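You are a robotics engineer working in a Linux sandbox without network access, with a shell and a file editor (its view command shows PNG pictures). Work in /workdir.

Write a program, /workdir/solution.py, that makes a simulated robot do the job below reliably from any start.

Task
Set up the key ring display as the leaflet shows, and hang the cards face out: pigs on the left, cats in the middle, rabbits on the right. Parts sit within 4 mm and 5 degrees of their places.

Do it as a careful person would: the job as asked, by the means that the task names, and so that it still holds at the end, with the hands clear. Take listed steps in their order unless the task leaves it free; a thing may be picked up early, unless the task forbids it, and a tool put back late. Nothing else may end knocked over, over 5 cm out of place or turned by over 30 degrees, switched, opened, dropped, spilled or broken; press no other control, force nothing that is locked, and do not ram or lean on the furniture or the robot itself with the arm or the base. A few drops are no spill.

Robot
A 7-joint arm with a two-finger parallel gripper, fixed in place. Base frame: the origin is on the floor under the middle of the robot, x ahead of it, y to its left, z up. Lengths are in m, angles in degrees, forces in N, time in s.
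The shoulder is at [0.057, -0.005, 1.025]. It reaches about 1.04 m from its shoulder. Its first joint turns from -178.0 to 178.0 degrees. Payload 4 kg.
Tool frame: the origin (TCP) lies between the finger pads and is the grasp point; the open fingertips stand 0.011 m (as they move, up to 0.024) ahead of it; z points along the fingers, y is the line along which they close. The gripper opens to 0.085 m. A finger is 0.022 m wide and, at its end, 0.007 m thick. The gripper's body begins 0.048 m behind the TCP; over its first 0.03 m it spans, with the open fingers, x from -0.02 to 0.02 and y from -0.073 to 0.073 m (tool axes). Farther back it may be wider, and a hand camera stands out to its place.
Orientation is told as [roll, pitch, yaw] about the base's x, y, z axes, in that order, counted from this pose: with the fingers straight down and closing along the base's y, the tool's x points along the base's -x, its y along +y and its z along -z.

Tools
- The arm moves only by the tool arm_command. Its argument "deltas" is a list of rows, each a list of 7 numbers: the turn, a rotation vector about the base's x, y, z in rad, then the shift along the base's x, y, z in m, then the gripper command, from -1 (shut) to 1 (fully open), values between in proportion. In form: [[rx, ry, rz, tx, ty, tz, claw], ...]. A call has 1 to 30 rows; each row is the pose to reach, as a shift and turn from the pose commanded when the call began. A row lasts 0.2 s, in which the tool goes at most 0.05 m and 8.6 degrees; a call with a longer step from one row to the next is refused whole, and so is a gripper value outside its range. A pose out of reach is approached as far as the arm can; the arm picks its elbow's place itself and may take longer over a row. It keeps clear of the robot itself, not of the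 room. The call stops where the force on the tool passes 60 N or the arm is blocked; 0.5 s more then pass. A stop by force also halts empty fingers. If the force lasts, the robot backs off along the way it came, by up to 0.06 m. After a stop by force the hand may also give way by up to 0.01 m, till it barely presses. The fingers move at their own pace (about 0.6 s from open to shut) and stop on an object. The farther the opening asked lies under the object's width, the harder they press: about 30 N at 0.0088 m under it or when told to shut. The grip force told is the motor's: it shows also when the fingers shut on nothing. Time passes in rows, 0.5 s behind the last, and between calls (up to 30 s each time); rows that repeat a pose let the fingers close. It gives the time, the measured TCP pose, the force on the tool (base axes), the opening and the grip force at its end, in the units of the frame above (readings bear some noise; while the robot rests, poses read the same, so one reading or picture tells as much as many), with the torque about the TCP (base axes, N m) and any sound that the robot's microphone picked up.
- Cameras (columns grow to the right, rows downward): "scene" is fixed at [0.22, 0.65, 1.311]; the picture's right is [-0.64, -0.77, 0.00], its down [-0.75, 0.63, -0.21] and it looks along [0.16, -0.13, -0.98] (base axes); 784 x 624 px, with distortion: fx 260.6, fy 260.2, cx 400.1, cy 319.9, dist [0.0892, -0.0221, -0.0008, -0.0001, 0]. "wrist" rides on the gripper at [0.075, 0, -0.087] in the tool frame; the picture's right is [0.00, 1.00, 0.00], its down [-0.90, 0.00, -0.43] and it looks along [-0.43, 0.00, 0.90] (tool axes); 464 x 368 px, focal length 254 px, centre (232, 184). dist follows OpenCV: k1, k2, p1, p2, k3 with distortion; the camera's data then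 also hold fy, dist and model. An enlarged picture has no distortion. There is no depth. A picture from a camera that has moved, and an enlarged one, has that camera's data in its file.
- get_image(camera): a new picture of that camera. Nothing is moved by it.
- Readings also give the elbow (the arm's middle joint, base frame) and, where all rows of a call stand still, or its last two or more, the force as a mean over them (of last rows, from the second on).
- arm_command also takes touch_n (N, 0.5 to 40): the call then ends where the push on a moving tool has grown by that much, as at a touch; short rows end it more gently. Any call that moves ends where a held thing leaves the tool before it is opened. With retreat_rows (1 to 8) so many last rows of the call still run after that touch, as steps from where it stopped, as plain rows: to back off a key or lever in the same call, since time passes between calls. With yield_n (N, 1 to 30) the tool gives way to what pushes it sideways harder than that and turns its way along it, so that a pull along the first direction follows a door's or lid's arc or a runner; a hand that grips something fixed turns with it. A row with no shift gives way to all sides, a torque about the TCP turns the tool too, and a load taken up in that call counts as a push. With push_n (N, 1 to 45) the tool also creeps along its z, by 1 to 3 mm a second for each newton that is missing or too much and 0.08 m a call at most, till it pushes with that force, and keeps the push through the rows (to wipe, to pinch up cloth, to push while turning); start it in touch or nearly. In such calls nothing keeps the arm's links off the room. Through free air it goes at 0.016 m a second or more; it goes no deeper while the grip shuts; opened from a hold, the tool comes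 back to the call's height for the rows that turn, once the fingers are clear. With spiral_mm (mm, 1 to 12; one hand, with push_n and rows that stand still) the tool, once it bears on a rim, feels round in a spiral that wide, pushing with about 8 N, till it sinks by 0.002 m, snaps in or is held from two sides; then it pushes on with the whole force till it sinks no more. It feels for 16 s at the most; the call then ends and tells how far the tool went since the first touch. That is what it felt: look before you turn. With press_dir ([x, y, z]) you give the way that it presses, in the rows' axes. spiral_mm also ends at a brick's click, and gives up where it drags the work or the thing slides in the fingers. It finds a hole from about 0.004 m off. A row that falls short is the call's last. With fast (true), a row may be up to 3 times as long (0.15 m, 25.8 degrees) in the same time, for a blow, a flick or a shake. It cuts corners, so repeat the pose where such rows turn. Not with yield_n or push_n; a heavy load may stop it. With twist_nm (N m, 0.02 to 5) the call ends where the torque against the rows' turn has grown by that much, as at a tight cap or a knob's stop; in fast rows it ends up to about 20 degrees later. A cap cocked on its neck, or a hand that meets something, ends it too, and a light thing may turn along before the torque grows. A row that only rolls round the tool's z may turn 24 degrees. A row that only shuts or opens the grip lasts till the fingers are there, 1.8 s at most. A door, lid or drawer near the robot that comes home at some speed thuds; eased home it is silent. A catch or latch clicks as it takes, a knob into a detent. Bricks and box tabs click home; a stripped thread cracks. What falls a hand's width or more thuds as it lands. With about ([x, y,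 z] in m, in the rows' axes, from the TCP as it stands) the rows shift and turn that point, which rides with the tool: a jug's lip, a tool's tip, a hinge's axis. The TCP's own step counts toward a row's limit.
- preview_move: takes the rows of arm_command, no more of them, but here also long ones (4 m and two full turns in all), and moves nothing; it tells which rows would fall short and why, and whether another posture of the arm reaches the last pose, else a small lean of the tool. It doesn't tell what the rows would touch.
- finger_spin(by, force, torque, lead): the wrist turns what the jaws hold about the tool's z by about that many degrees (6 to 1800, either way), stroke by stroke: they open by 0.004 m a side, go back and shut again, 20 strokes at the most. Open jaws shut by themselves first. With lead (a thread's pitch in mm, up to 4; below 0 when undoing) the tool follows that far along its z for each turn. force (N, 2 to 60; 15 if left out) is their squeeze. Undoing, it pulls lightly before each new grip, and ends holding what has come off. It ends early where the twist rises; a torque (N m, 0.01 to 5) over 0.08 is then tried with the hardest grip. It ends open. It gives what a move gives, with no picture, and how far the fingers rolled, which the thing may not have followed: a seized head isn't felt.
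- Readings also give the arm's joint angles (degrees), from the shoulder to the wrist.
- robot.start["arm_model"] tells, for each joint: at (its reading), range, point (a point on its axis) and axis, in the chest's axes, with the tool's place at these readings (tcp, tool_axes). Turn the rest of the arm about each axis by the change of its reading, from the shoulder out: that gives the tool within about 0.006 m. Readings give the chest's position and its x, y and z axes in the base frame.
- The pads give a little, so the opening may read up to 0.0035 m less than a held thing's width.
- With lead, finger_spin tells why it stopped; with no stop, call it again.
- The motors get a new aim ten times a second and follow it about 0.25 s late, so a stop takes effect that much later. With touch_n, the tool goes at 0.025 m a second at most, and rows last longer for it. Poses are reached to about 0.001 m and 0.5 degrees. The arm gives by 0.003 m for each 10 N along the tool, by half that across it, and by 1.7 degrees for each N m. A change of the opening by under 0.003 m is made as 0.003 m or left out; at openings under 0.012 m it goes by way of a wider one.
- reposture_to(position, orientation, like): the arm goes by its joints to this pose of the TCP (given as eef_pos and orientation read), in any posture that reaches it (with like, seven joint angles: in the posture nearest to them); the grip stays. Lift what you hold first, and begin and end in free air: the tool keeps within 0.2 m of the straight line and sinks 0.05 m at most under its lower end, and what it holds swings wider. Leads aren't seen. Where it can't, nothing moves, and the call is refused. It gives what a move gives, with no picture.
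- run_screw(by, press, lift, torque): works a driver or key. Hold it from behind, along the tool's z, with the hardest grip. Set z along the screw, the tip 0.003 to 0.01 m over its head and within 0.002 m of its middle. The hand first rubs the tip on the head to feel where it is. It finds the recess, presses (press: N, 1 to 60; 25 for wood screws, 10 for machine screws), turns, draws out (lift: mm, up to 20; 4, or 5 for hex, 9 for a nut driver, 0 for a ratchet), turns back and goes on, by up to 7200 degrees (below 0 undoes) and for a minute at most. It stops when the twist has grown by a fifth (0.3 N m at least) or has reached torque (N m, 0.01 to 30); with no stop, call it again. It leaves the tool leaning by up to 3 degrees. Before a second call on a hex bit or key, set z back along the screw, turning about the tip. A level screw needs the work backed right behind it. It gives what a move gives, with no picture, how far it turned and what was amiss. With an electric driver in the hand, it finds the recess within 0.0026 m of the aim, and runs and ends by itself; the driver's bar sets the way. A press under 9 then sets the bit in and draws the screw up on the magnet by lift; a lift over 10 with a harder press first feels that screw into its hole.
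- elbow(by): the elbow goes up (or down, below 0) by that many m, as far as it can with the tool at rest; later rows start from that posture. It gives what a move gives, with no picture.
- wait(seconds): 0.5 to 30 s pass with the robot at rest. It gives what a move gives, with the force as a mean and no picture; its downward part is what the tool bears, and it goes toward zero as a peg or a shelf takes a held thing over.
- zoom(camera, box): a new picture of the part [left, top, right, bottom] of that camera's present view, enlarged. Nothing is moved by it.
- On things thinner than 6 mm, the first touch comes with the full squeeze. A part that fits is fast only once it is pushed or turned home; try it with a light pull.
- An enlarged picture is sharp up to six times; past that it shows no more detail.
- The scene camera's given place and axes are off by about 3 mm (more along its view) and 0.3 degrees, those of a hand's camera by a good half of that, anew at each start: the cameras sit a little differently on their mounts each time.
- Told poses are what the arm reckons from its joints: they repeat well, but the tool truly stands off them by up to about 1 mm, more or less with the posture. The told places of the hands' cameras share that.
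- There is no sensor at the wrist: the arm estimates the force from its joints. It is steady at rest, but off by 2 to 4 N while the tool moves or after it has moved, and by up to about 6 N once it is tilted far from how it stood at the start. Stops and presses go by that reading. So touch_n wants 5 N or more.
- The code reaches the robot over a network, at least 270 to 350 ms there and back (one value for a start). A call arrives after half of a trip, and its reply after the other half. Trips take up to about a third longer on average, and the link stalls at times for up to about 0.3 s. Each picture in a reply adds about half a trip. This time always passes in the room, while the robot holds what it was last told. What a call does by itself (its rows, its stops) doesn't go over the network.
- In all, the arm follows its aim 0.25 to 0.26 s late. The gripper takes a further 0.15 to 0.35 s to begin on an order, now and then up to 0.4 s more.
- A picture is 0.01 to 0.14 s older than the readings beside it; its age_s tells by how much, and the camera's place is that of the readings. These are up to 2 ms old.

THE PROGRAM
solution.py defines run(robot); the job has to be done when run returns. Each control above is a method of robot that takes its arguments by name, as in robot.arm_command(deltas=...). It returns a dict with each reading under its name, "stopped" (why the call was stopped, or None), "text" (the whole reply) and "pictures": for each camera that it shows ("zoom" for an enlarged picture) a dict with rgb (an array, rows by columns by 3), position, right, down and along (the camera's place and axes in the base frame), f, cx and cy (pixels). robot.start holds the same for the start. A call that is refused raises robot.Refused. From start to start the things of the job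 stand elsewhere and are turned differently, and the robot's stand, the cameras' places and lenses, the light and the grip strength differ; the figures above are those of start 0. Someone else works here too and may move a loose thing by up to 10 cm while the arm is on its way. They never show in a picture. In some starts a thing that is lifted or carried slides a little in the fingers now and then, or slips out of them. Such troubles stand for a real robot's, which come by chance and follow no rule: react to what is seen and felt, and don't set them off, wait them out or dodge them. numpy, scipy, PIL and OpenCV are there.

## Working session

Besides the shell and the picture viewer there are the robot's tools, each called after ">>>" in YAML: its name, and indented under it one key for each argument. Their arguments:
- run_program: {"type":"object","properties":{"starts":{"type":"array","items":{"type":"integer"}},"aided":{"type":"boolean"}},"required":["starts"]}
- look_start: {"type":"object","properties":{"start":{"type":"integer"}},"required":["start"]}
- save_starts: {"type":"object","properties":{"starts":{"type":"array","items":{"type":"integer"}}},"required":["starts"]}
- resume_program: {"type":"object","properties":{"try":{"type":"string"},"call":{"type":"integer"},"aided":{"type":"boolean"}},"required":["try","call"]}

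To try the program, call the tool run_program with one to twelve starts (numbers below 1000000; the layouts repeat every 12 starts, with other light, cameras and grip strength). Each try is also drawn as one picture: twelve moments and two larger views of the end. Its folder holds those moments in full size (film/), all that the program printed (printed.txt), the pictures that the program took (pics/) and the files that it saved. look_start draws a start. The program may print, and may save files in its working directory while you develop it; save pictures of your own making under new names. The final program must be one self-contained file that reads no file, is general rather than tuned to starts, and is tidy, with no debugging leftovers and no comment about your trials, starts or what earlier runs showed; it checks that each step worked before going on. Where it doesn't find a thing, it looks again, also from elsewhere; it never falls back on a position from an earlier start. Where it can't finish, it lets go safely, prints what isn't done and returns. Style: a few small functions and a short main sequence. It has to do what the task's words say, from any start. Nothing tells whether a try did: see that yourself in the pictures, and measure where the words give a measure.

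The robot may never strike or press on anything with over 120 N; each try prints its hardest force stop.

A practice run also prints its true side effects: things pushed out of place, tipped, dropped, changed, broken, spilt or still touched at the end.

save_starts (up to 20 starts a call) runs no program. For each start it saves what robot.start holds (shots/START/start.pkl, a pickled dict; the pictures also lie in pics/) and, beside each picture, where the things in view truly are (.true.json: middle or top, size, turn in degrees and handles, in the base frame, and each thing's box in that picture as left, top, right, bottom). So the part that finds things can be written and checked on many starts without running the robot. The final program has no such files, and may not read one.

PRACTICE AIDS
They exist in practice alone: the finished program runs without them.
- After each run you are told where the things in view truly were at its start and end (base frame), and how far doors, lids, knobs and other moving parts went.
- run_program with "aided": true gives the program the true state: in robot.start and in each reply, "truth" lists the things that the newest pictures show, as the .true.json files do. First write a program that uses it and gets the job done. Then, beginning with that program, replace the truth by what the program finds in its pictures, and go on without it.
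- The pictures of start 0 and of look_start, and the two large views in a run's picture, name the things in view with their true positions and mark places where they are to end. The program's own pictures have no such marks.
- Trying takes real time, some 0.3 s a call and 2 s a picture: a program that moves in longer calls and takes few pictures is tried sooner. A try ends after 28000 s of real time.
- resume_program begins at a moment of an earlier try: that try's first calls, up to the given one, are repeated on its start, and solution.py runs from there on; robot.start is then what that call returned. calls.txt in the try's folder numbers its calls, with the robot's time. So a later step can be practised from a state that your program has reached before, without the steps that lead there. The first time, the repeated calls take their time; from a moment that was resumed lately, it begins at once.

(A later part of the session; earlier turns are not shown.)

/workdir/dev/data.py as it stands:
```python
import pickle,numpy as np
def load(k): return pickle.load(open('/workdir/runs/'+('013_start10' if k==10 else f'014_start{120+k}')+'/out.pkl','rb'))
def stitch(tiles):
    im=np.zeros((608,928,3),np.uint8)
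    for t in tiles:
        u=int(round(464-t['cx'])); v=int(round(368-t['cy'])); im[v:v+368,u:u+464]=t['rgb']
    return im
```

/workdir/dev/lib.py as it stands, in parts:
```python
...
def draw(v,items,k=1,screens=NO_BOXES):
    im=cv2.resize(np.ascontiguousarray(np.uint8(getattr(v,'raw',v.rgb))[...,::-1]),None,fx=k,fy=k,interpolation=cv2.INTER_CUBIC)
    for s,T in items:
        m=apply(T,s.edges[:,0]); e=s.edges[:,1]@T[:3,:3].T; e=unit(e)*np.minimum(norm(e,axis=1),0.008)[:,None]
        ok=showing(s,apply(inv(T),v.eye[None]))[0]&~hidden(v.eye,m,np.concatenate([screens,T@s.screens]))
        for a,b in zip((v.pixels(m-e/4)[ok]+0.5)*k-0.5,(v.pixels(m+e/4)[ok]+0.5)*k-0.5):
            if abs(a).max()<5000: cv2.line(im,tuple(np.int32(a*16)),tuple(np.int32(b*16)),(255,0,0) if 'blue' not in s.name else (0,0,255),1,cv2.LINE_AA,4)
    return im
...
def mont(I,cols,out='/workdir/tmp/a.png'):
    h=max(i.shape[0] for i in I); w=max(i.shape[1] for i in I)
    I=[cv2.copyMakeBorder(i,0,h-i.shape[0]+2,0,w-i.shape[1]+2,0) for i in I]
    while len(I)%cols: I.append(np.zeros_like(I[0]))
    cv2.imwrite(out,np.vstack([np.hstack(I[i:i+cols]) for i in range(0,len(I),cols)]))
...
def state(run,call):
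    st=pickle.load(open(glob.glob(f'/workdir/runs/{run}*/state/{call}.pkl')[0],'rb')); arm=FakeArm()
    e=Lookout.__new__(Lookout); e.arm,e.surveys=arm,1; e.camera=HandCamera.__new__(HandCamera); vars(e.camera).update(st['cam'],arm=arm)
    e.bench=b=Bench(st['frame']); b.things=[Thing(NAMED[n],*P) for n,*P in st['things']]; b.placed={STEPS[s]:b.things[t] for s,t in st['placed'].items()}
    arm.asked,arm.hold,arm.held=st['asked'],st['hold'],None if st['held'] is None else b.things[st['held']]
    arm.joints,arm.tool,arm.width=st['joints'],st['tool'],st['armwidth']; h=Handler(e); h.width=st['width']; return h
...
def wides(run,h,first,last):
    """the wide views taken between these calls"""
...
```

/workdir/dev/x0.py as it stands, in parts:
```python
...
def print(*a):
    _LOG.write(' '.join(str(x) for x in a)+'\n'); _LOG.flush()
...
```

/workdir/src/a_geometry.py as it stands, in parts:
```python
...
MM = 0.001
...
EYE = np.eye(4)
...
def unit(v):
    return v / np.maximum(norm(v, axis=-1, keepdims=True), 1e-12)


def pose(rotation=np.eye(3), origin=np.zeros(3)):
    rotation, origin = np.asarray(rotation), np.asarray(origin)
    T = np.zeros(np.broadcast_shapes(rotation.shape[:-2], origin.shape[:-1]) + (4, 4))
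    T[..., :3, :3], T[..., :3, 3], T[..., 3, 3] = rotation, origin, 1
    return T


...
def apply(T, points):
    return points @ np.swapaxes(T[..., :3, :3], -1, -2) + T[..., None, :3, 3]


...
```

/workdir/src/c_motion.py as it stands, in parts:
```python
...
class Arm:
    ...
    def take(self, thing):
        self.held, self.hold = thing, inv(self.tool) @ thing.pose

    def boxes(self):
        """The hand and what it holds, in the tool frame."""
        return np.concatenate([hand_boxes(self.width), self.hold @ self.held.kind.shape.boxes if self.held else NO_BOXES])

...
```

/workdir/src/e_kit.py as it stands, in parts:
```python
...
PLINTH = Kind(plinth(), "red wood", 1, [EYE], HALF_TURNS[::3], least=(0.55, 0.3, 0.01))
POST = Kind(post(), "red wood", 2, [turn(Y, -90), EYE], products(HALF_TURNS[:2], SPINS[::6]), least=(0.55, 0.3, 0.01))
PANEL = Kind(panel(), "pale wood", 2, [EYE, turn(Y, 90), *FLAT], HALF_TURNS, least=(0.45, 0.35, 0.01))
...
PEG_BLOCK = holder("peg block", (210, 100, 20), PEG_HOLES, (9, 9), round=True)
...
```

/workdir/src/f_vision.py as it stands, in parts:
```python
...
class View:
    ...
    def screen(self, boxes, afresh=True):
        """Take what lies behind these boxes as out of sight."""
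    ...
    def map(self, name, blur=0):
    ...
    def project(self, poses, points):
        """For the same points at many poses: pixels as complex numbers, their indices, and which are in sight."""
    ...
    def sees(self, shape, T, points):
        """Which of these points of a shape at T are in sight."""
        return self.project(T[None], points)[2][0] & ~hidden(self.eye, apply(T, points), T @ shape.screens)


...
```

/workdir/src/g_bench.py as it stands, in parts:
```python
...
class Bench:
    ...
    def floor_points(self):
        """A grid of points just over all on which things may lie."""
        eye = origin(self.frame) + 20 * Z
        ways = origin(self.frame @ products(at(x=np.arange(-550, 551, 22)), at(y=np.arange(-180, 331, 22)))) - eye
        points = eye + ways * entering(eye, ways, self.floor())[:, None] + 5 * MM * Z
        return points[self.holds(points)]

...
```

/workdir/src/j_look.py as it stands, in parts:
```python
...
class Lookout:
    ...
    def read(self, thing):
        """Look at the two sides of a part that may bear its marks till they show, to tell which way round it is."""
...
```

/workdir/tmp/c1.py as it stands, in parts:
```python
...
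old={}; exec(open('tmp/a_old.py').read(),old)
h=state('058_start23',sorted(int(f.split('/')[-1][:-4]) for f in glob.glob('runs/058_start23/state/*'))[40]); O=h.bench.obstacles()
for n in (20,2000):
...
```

```bash
cd /workdir; grep -v "fit#" runs/059_start33/log.txt | cut -c1-210 | head -90
```

```text
210 0s look_over
251 73s examine panel[278 56 30] x[-1 0 0] z[0 -1 0] -> panel[282 88 9] x[1 0 0] z[0 1 0] ERR [497.2 179.4 -32.6]
251 73s missing [] undone [3, 4, 5, 6, 7, 8, 9, 10, 11, 12, 13, 14, 15, 16, 17, 18, 19]
251 73s carry_out step3 panel
251 73s read panel[282 88 9] x[1 0 0] z[0 1 0]
254 79s pick panel[-295 128 49] x[1 0 0] z[0 0 1] grip15@[26 0 23] z[-0.6 0 -0.8] x[0.8 0 -0.6] 
264 93s grasp -> True w14.8 g30
266 97s put rest panel[-75 -130 42] x[1 0 0] z[0 0 1] 
273 123s put rest panel[-75 -130 42] x[1 0 0] z[0 0 1] 
276 131s arm_command 8 F [0.9 -0.1 -2.2] w14.8 STOP in row 8: the force on the tool chan 
277 133s arm_command 6 F [-1.2 0.1 -4.6] w14.8 STOP in row 4: the force on the tool chan 
277 133s release left 15.8
278 137s arm_command 12 F [-2.5 1.2 -0.2] w22.3 THUD
278 137s insert 0.0 -> True 
278 137s inspect panel[-75 -130 42] x[1 0 0] z[0 0 1] 
281 143s TROUBLE Trouble('the panel is not where it was thought to be') ['carry_out', 'bring', 'put', 'check_seat', 'inspect', 'sight', 'refit', 'track']
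281 143s look_over
314 215s examine panel[-194 -120 7] x[-0.9 -0.4 0] z[-0.4 0.9 0] -> panel[-194 -120 8] x[0.9 0.4 0] z[0.4 -0.9 0] ERR [0.4 -0.4 0.5]
314 215s missing [] undone [3, 4, 5, 6, 7, 8, 9, 10, 11, 12, 13, 14, 15, 16, 17, 18, 19]
314 215s carry_out step3 panel
314 215s read panel[283 88 10] x[1 0 0] z[0 -1 0]
317 220s read panel[-194 -120 8] x[0.9 0.4 0] z[0.4 -0.9 0]
321 226s free step3 panel[-1 45 71] x[1 0 0] z[0 0 1]
321 226s shove panel[287 84 21] x[1 0 0] z[0 -1 0]
336 265s examine panel[226 104 21] x[1 0 0] z[0 -1 0] -> panel[282 88 18] x[-1 0 -0.1] z[0 1 0] ERR [476.8 208.1 11.2]
336 265s read panel[-194 -120 7] x[0.9 0.4 0] z[0.4 -0.9 0]
341 272s read panel[282 88 18] x[-1 0 -0.1] z[0 1 0]
345 279s free step3 panel[-1 45 71] x[1 0 0] z[0 0 1]
345 280s shove panel[-194 -120 7] x[0.9 0.4 0] z[0.4 -0.9 0]
350 291s arm_command 19 F [1.3 1.2 1.1] w0.0 STOP in row 17: the force on the tool cha 
351 293s arm_command 6 F [0.9 0.9 0.3] w0.0 STOP in row 3: the force on the tool chan 
357 311s examine panel[-172 -135 7] x[0.9 0.4 0] z[0.4 -0.9 0] -> panel[-160 -143 6] x[-0.9 -0.4 0] z[-0.4 0.9 0] ERR [-0.2 -0.8 -0.7]
357 311s read panel[282 88 18] x[-1 0 -0.1] z[0 1 0]
360 317s read panel[-160 -143 6] x[-0.9 -0.4 0] z[-0.4 0.9 0]
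364 324s free step3 panel[-1 45 71] x[1 0 0] z[0 0 1]
364 325s shove panel[284 88 23] x[-1 0 0] z[0 1 0]
375 359s examine panel[238 108 23] x[-1 0 0] z[0 1 0] -> panel[258 98 9] x[-1 0 0] z[0 1 0] ERR [418.1 239.5 1.7]
375 359s read panel[-160 -143 7] x[-0.9 -0.4 0] z[-0.4 0.9 0]
378 364s read panel[258 98 9] x[-1 0 0] z[0 1 0]
383 371s free step3 panel[-1 45 71] x[1 0 0] z[0 0 1]
383 372s shove panel[-160 -143 7] x[-0.9 -0.4 0] z[-0.4 0.9 0]
388 383s arm_command 19 F [-1.8 1.1 -0.1] w0.0 STOP in row 17: the force on the tool cha 
389 385s arm_command 6 F [-1.5 0.7 0] w0.0 STOP in row 3: the force on the tool chan 
396 409s examine panel[-143 -146 7] x[-0.9 -0.4 0] z[-0.4 0.9 0] -> panel[-131 -147 7] x[-0.9 -0.4 0] z[-0.4 0.9 0] ERR [0 -0.7 -0.2]
396 409s read panel[258 98 9] x[-1 0 0] z[0 1 0]
400 416s read panel[-131 -147 7] x[-0.9 -0.4 0] z[-0.4 0.9 0]
404 421s free step3 panel[-1 45 71] x[1 0 0] z[0 0 1]
404 422s shove panel[258 98 9] x[-1 0 0] z[0 1 0]
404 422s shove panel[-131 -147 7] x[-0.9 -0.4 0] z[-0.4 0.9 0]
408 430s arm_command 19 F [-0.4 0.3 0.1] w0.0 STOP in row 17: the force on the tool cha 
409 432s arm_command 6 F [-1.1 -0.2 0.7] w0.0 STOP in row 4: the force on the tool chan 
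415 455s examine panel[-77 -145 7] x[-0.9 -0.4 0] z[-0.4 0.9 0] -> panel[-45 -145 7] x[1 0.3 0] z[0.3 -1 0] ERR [0.7 -0.1 -0.2]
415 455s read panel[258 98 9] x[-1 0 0] z[0 1 0]
419 468s read panel[-45 -145 7] x[1 0.3 0] z[0.3 -1 0]
423 482s free step3 panel[-1 45 71] x[1 0 0] z[0 0 1]
423 483s shove panel[258 97 10] x[-1 0 0] z[0 1 0]
428 501s arm_command 19 F [-0.7 -0.4 -1.4] w0.0 STOP in row 19: the force on the tool cha 
429 504s arm_command 4 F [0.9 0.4 -1.2] w0.0 STOP in row 3: the force on the tool chan 
435 522s examine panel[248 118 10] x[-1 0 0] z[0 1 0] -> panel[251 105 10] x[1 0 0] z[0 1 0] ERR [297.2 249.7 2.6]
435 522s TROUBLE Trouble("the panel can't be reached") ['carry_out']
435 522s look_over
465 581s examine blue card[158 172 -1] x[-0.1 1 -0.3] z[-1 -0.1 0] -> blue card[158 171 -1] x[-0.1 1 -0.3] z[-1 -0.1 0] ERR [0.7 -0.6 0.4]
465 581s missing [] undone [3, 4, 5, 6, 7, 8, 9, 10, 11, 12, 13, 14, 15, 16, 17, 18, 19]
465 581s carry_out step3 panel
465 581s read panel[-46 -145 7] x[1 0.3 0] z[0.3 -1 0]
469 587s read panel[251 105 10] x[1 0 0] z[0 1 0]
473 601s free step3 panel[-1 45 71] x[1 0 0] z[0 0 1]
473 601s shove panel[-46 -145 7] x[1 0.3 0] z[0.3 -1 0]
478 619s arm_command 19 F [-1.2 1.3 -1.4] w0.0 STOP in row 18: the force on the tool cha 
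479 621s arm_command 5 F [-1.1 -0.3 -1.9] w0.0 STOP in row 3: the force on the tool chan 
485 636s examine panel[-31 -147 7] x[1 0.3 0] z[0.3 -1 0] -> panel[-21 -149 7] x[-1 -0.3 0] z[-0.3 1 0] ERR [-0.2 0.2 0]
485 636s read panel[256 100 20] x[1 0 0] z[0 -1 0]
488 641s read panel[-21 -149 7] x[-1 -0.3 0] z[-0.3 1 0]
492 648s free step3 panel[-1 45 71] x[1 0 0] z[0 0 1]
492 649s shove panel[254 102 20] x[1 0 0] z[0 -1 0]
503 675s examine panel[224 107 20] x[1 0 0] z[0 -1 0] -> GONE ERR [244.6 255.8 13.4]
503 675s TROUBLE Trouble('the panel has gone astray') ['carry_out', 'free', 'shove']
503 675s look_over
533 731s examine panel[-284 39 13] x[1 0 0] z[0 -1 0] -> panel[-294 69 46] x[-1 0 0.1] z[0 1 0.1] ERR [-273.8 217.9 38.9]
533 731s missing [] undone [3, 4, 5, 6, 7, 8, 9, 10, 11, 12, 13, 14, 15, 16, 17, 18, 19]
533 731s carry_out step3 panel
533 731s read panel[-21 -150 7] x[-1 -0.3 0] z[-0.3 1 0]
535 735s read panel[-294 69 46] x[-1 0 0.1] z[0 1 0.1]
537 739s free step3 panel[-1 46 71] x[1 0 0] z[0 0 1]
537 740s shove panel[-21 -150 7] x[-1 -0.3 0] z[-0.3 1 0]
540 747s arm_command 18 F [0.3 0.2 -1.4] w0.0 STOP in row 15: the force on the tool cha 
541 749s arm_command 8 F [0.3 0.5 -2.1] w0.0 STOP in row 3: the force on the tool chan 
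547 772s examine panel[0 -149 7] x[-1 -0.3 0] z[-0.3 1 0] -> panel[17 -147 6] x[1 0.3 0] z[0.3 -1 0] ERR [0.2 0.2 -0.5]
547 772s read panel[-292 67 41] x[-1 0 0.1] z[0 1 0]
550 778s TROUBLE Trouble('the panel has been moved') ['carry_out', 'bring', 'read', 'sight']
```

View /workdir/runs/059_start33/film.png

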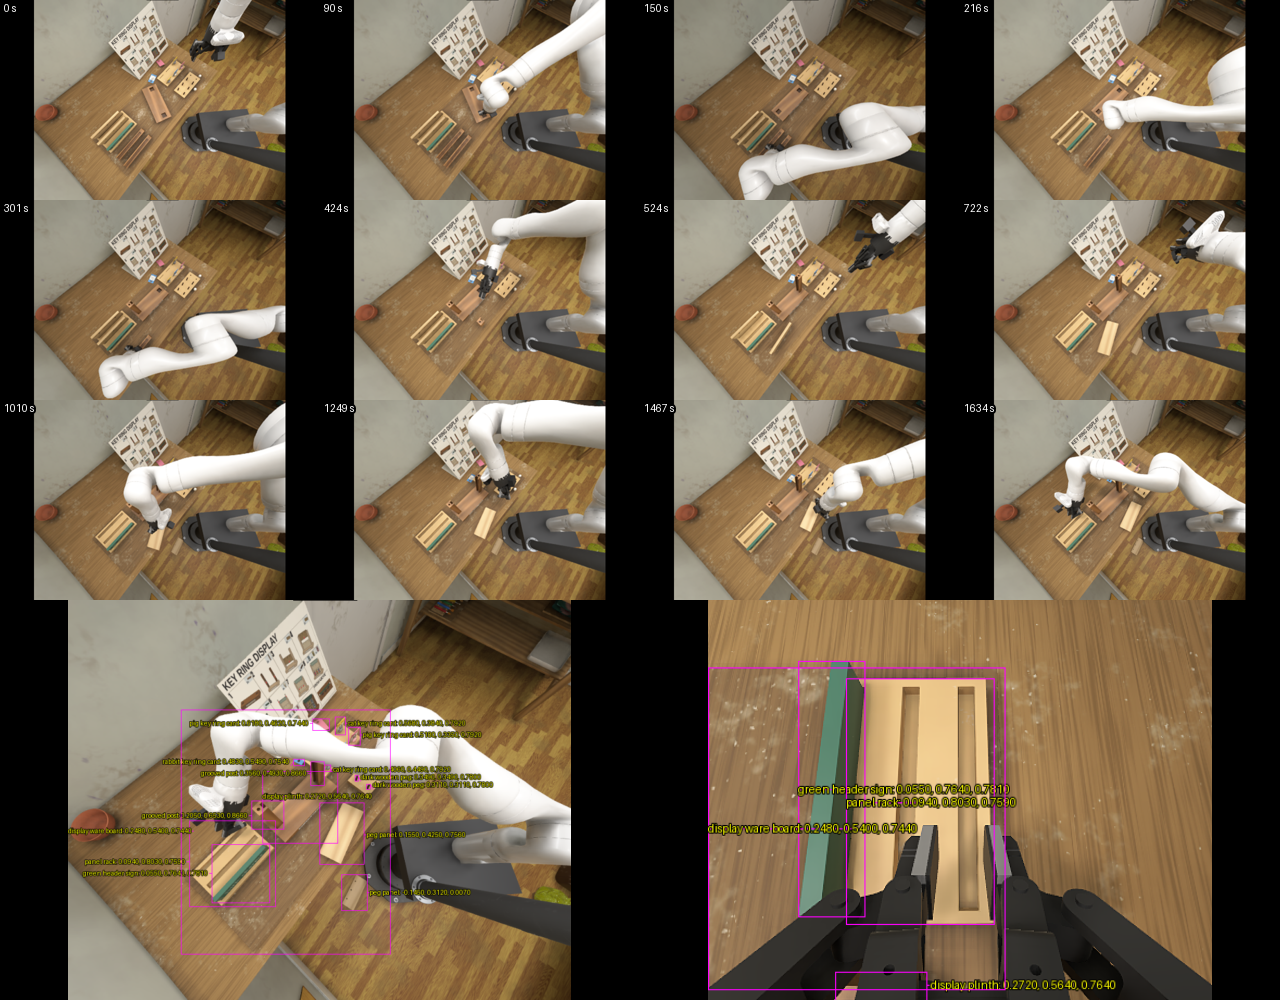

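```bash
cd /workdir; export OMP_NUM_THREADS=1 OPENBLAS_NUM_THREADS=1; grep "fit#" runs/059_start33/log.txt | awk '$1<=251' | cut -c1-130 | tail; cat > tmp/s1.py <<'E'
exec(open('/workdir/dev/lib.py').read())
h=state('059_start33',251); V=wides('059_start33',h,211,245); print(len(V))
I=[cv2.resize(draw(v,[]),None,fx=.7,fy=.7,interpolation=cv2.INTER_AREA) for v in V]+[cv2.resize(cv2.cvtColor(np.uint8((v.map('pale wood')+0.6)*159),cv2.COLOR_GRAY2BGR),None,fx=.7,fy=.7,interpolation=cv2.INTER_AREA) for v in V]
mont(I,len(V))
E
python tmp/s1.py
```

```text
238 40s fit#1 plinth [0.83 0.17] [0 -0.1 -0.1] [0.5 0.4 -0.8] ERR [0.4 0.2 -1.2]
239 41s fit#2 post [0.87 0] [0.1 0.1 0.4] [-1 0.2 0] ERR [-0.5 -0.3 -1.1]
241 44s fit#3 plinth [0.78 0.32] [0 0 0] [-0.5 -0.3 0] ERR [0.2 -0.6 -1.1]
241 44s fit#4 plinth [0.78 0.32] [0 0 0] [-0.5 -0.3 0] ERR [0.2 -0.6 -1.1]
242 45s fit#5 post [0.89 0.07] [0 0 0.1] [0.6 -0.4 0.2] ERR [1.1 -0.5 -0.8]
251 72s fit#6 panel [0.49 0.99] [126.1 -128.1 0.3] [0.2 0 -0.6] ERR [497.2 179.4 -32.6]
251 72s fit#7 panel [0.33 0.98] [14.5 32.1 175.6] [-0.6 0.9 -0.1] ERR [496 177.2 -17.8]
3
```

View /workdir/tmp/a.png

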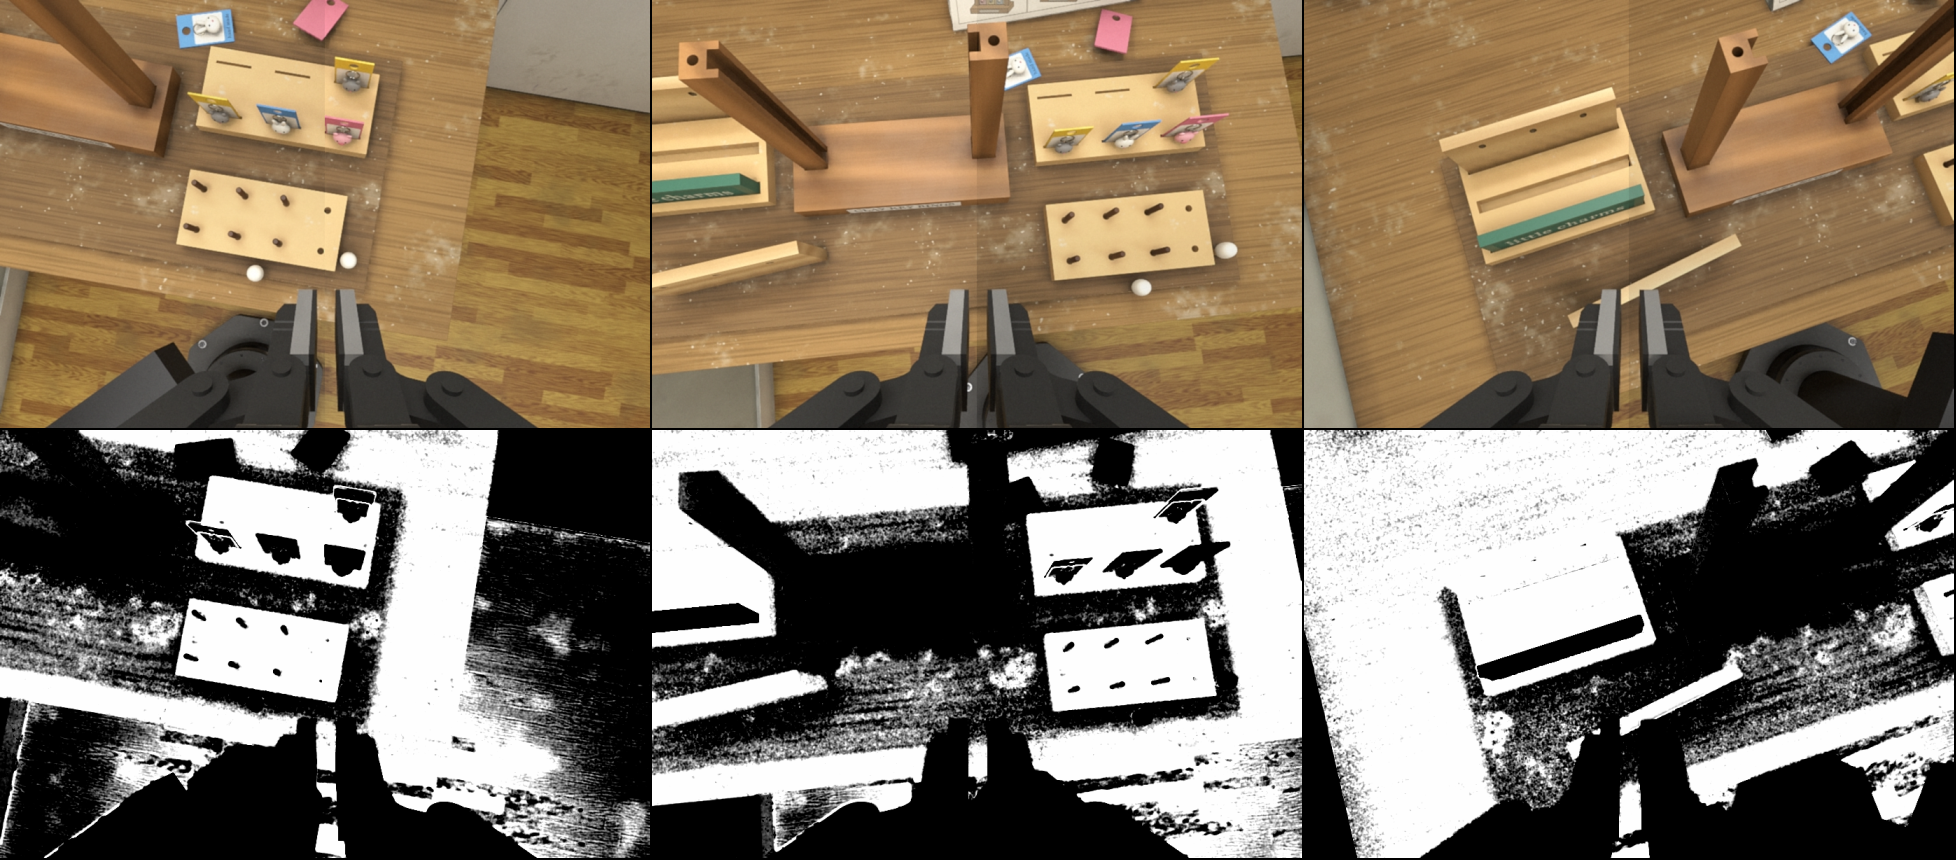

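```bash
cd /workdir; export OMP_NUM_THREADS=1 OPENBLAS_NUM_THREADS=1; cat > tmp/s2.py <<'E'
exec(open('/workdir/dev/lib.py').read())
import os
for d in sorted(glob.glob('runs/05[348]_*')):
    run=os.path.basename(d); c=min(int(os.path.basename(f)[:-4]) for f in glob.glob(d+'/state/*'))
    h=state(run,c); b=h.bench; V=wides(run,h,0,c); S={}
    for v in V:
        def add(key,P,ok): 
            i=v.project(EYE[None],P)[1][0][ok]; S.setdefault(key,[]).append(np.stack([f.take(i) for f in v.features[:3]],1))
        for t in b.things:
            if t.kind in (POST,PLINTH,PANEL,PEG_BLOCK):
                v.screen(b.boxes(t,part='screens')); sp=t.kind.shape.spots; P=apply(t.pose,sp[:,0]); N=unit(sp[:,1])@t.pose[:3,:3].T
                if t.kind is POST: P=apply(t.pose,np.array([[14.9,y,z] for y in (-11.5,11.5) for z in range(-100,100,10)])*MM); add('post^',P,v.sees(t.kind.shape,t.pose,apply(inv(t.pose),P))); P=apply(t.pose,sp[:,0])
                ok=v.sees(t.kind.shape,t.pose,sp[:,0])&((unit(v.eye-P)*N).sum(1)>0.3)
                if t.kind is not POST: add(t.kind.shape.name[:4]+'^',P,ok&(N[:,2]>.9))
                if t.kind in (POST,PANEL): add(t.kind.shape.name[:4]+'|',P,ok&(N[:,2]<.5))
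        v.screen(b.boxes(part='screens')); P=b.floor_points()-4*MM*Z; L=apply(inv(b.frame),P); ok=v.project(EYE[None],P)[2][0]
        add('board',P,ok&(abs(L[:,2])<0.003)); add('table',P,ok&(L[:,2]<-0.005)&(abs(L[:,0])<.5))
    print(run[4:],' '.join('%s %d %.2f %.2f'%(k,*np.median(np.concatenate(S[k]),0)) +('(%.2f)'%np.percentile(np.concatenate(S[k])[:,2],90) if k in('board','table') else '') for k in ('board','table','post^','post|','plin^','pane^','pane|','peg ^') if k in S and len(np.concatenate(S[k]))).replace(' 0.',' .'))
E
python tmp/s2.py
```

```text
start0 board -55 .32 -0.08(0.13) table -59 .41 .08(0.22) post^ -50 .38 .16 plin^ -48 .35 .19 pane^ -95 .14 .48 pane| -60 .48 -0.08 peg ^ -78 .23 .38
start11 board -54 .32 -0.05(0.10) table -60 .41 .06(0.17) post^ -51 .40 .14 plin^ -48 .35 .20 pane^ -64 .25 .47 pane| -61 .42 -0.19 peg ^ -67 .28 .51
start2 board -54 .33 -0.10(0.01) table -60 .41 .06(0.15) post^ -51 .40 .08 plin^ -48 .35 .17 pane^ -68 .24 .43 pane| -60 .42 -0.14 peg ^ -79 .23 .46
start4 board -55 .33 -0.03(0.10) table -59 .41 .07(0.18) post^ -50 .39 .17 plin^ -49 .36 .23 pane^ -94 .20 .43 pane| -59 .46 -0.11 peg ^ -95 .20 .43
start5 board -55 .33 -0.03(0.10) table -60 .42 .05(0.16) post^ -51 .40 .13 plin^ -48 .35 .22 pane^ -77 .21 .44 pane| -59 .43 -0.21 peg ^ -91 .23 .46
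start7 board -54 .32 -0.05(0.10) table -59 .41 .07(0.19) post^ -49 .40 .20 plin^ -47 .32 .29 pane^ -61 .26 .56 pane| -60 .43 -0.16 peg ^ -62 .30 .46
start13 board -55 .33 .02(0.14) table -59 .41 .04(0.18) post^ -50 .39 .20 plin^ -49 .38 .21 pane^ -67 .22 .47 pane| -59 .47 -0.15 peg ^ -70 .25 .43Traceback (most recent call last):
  File "/workdir/tmp/s2.py", line 4, in <module>
    run=os.path.basename(d); c=min(int(os.path.basename(f)[:-4]) for f in glob.glob(d+'/state/*'))
                               ~~~^^^^^^^^^^^^^^^^^^^^^^^^^^^^^^^^^^^^^^^^^^^^^^^^^^^^^^^^^^^^^^^^
ValueError: min() iterable argument is empty
```

```bash
cd /workdir; wc -l src/*; ls runs | tail -20
```

```text
   184 src/a_geometry.py
   101 src/b_kinematics.py
   207 src/c_motion.py
   107 src/d_shapes.py
   144 src/e_kit.py
   295 src/f_vision.py
   194 src/g_bench.py
   114 src/h_camera.py
   304 src/i_plan.py
   361 src/j_look.py
   324 src/k_handle.py
   110 src/l_job.py
  2445 total
053_start7
054_start13
054_start15
054_start17
054_start18
054_start19
054_start20
054_start22
054_start33
055_start2
056_start20
058_start13
058_start15
058_start16
058_start17
058_start19
058_start22
058_start23
058_start33
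059_start33
```

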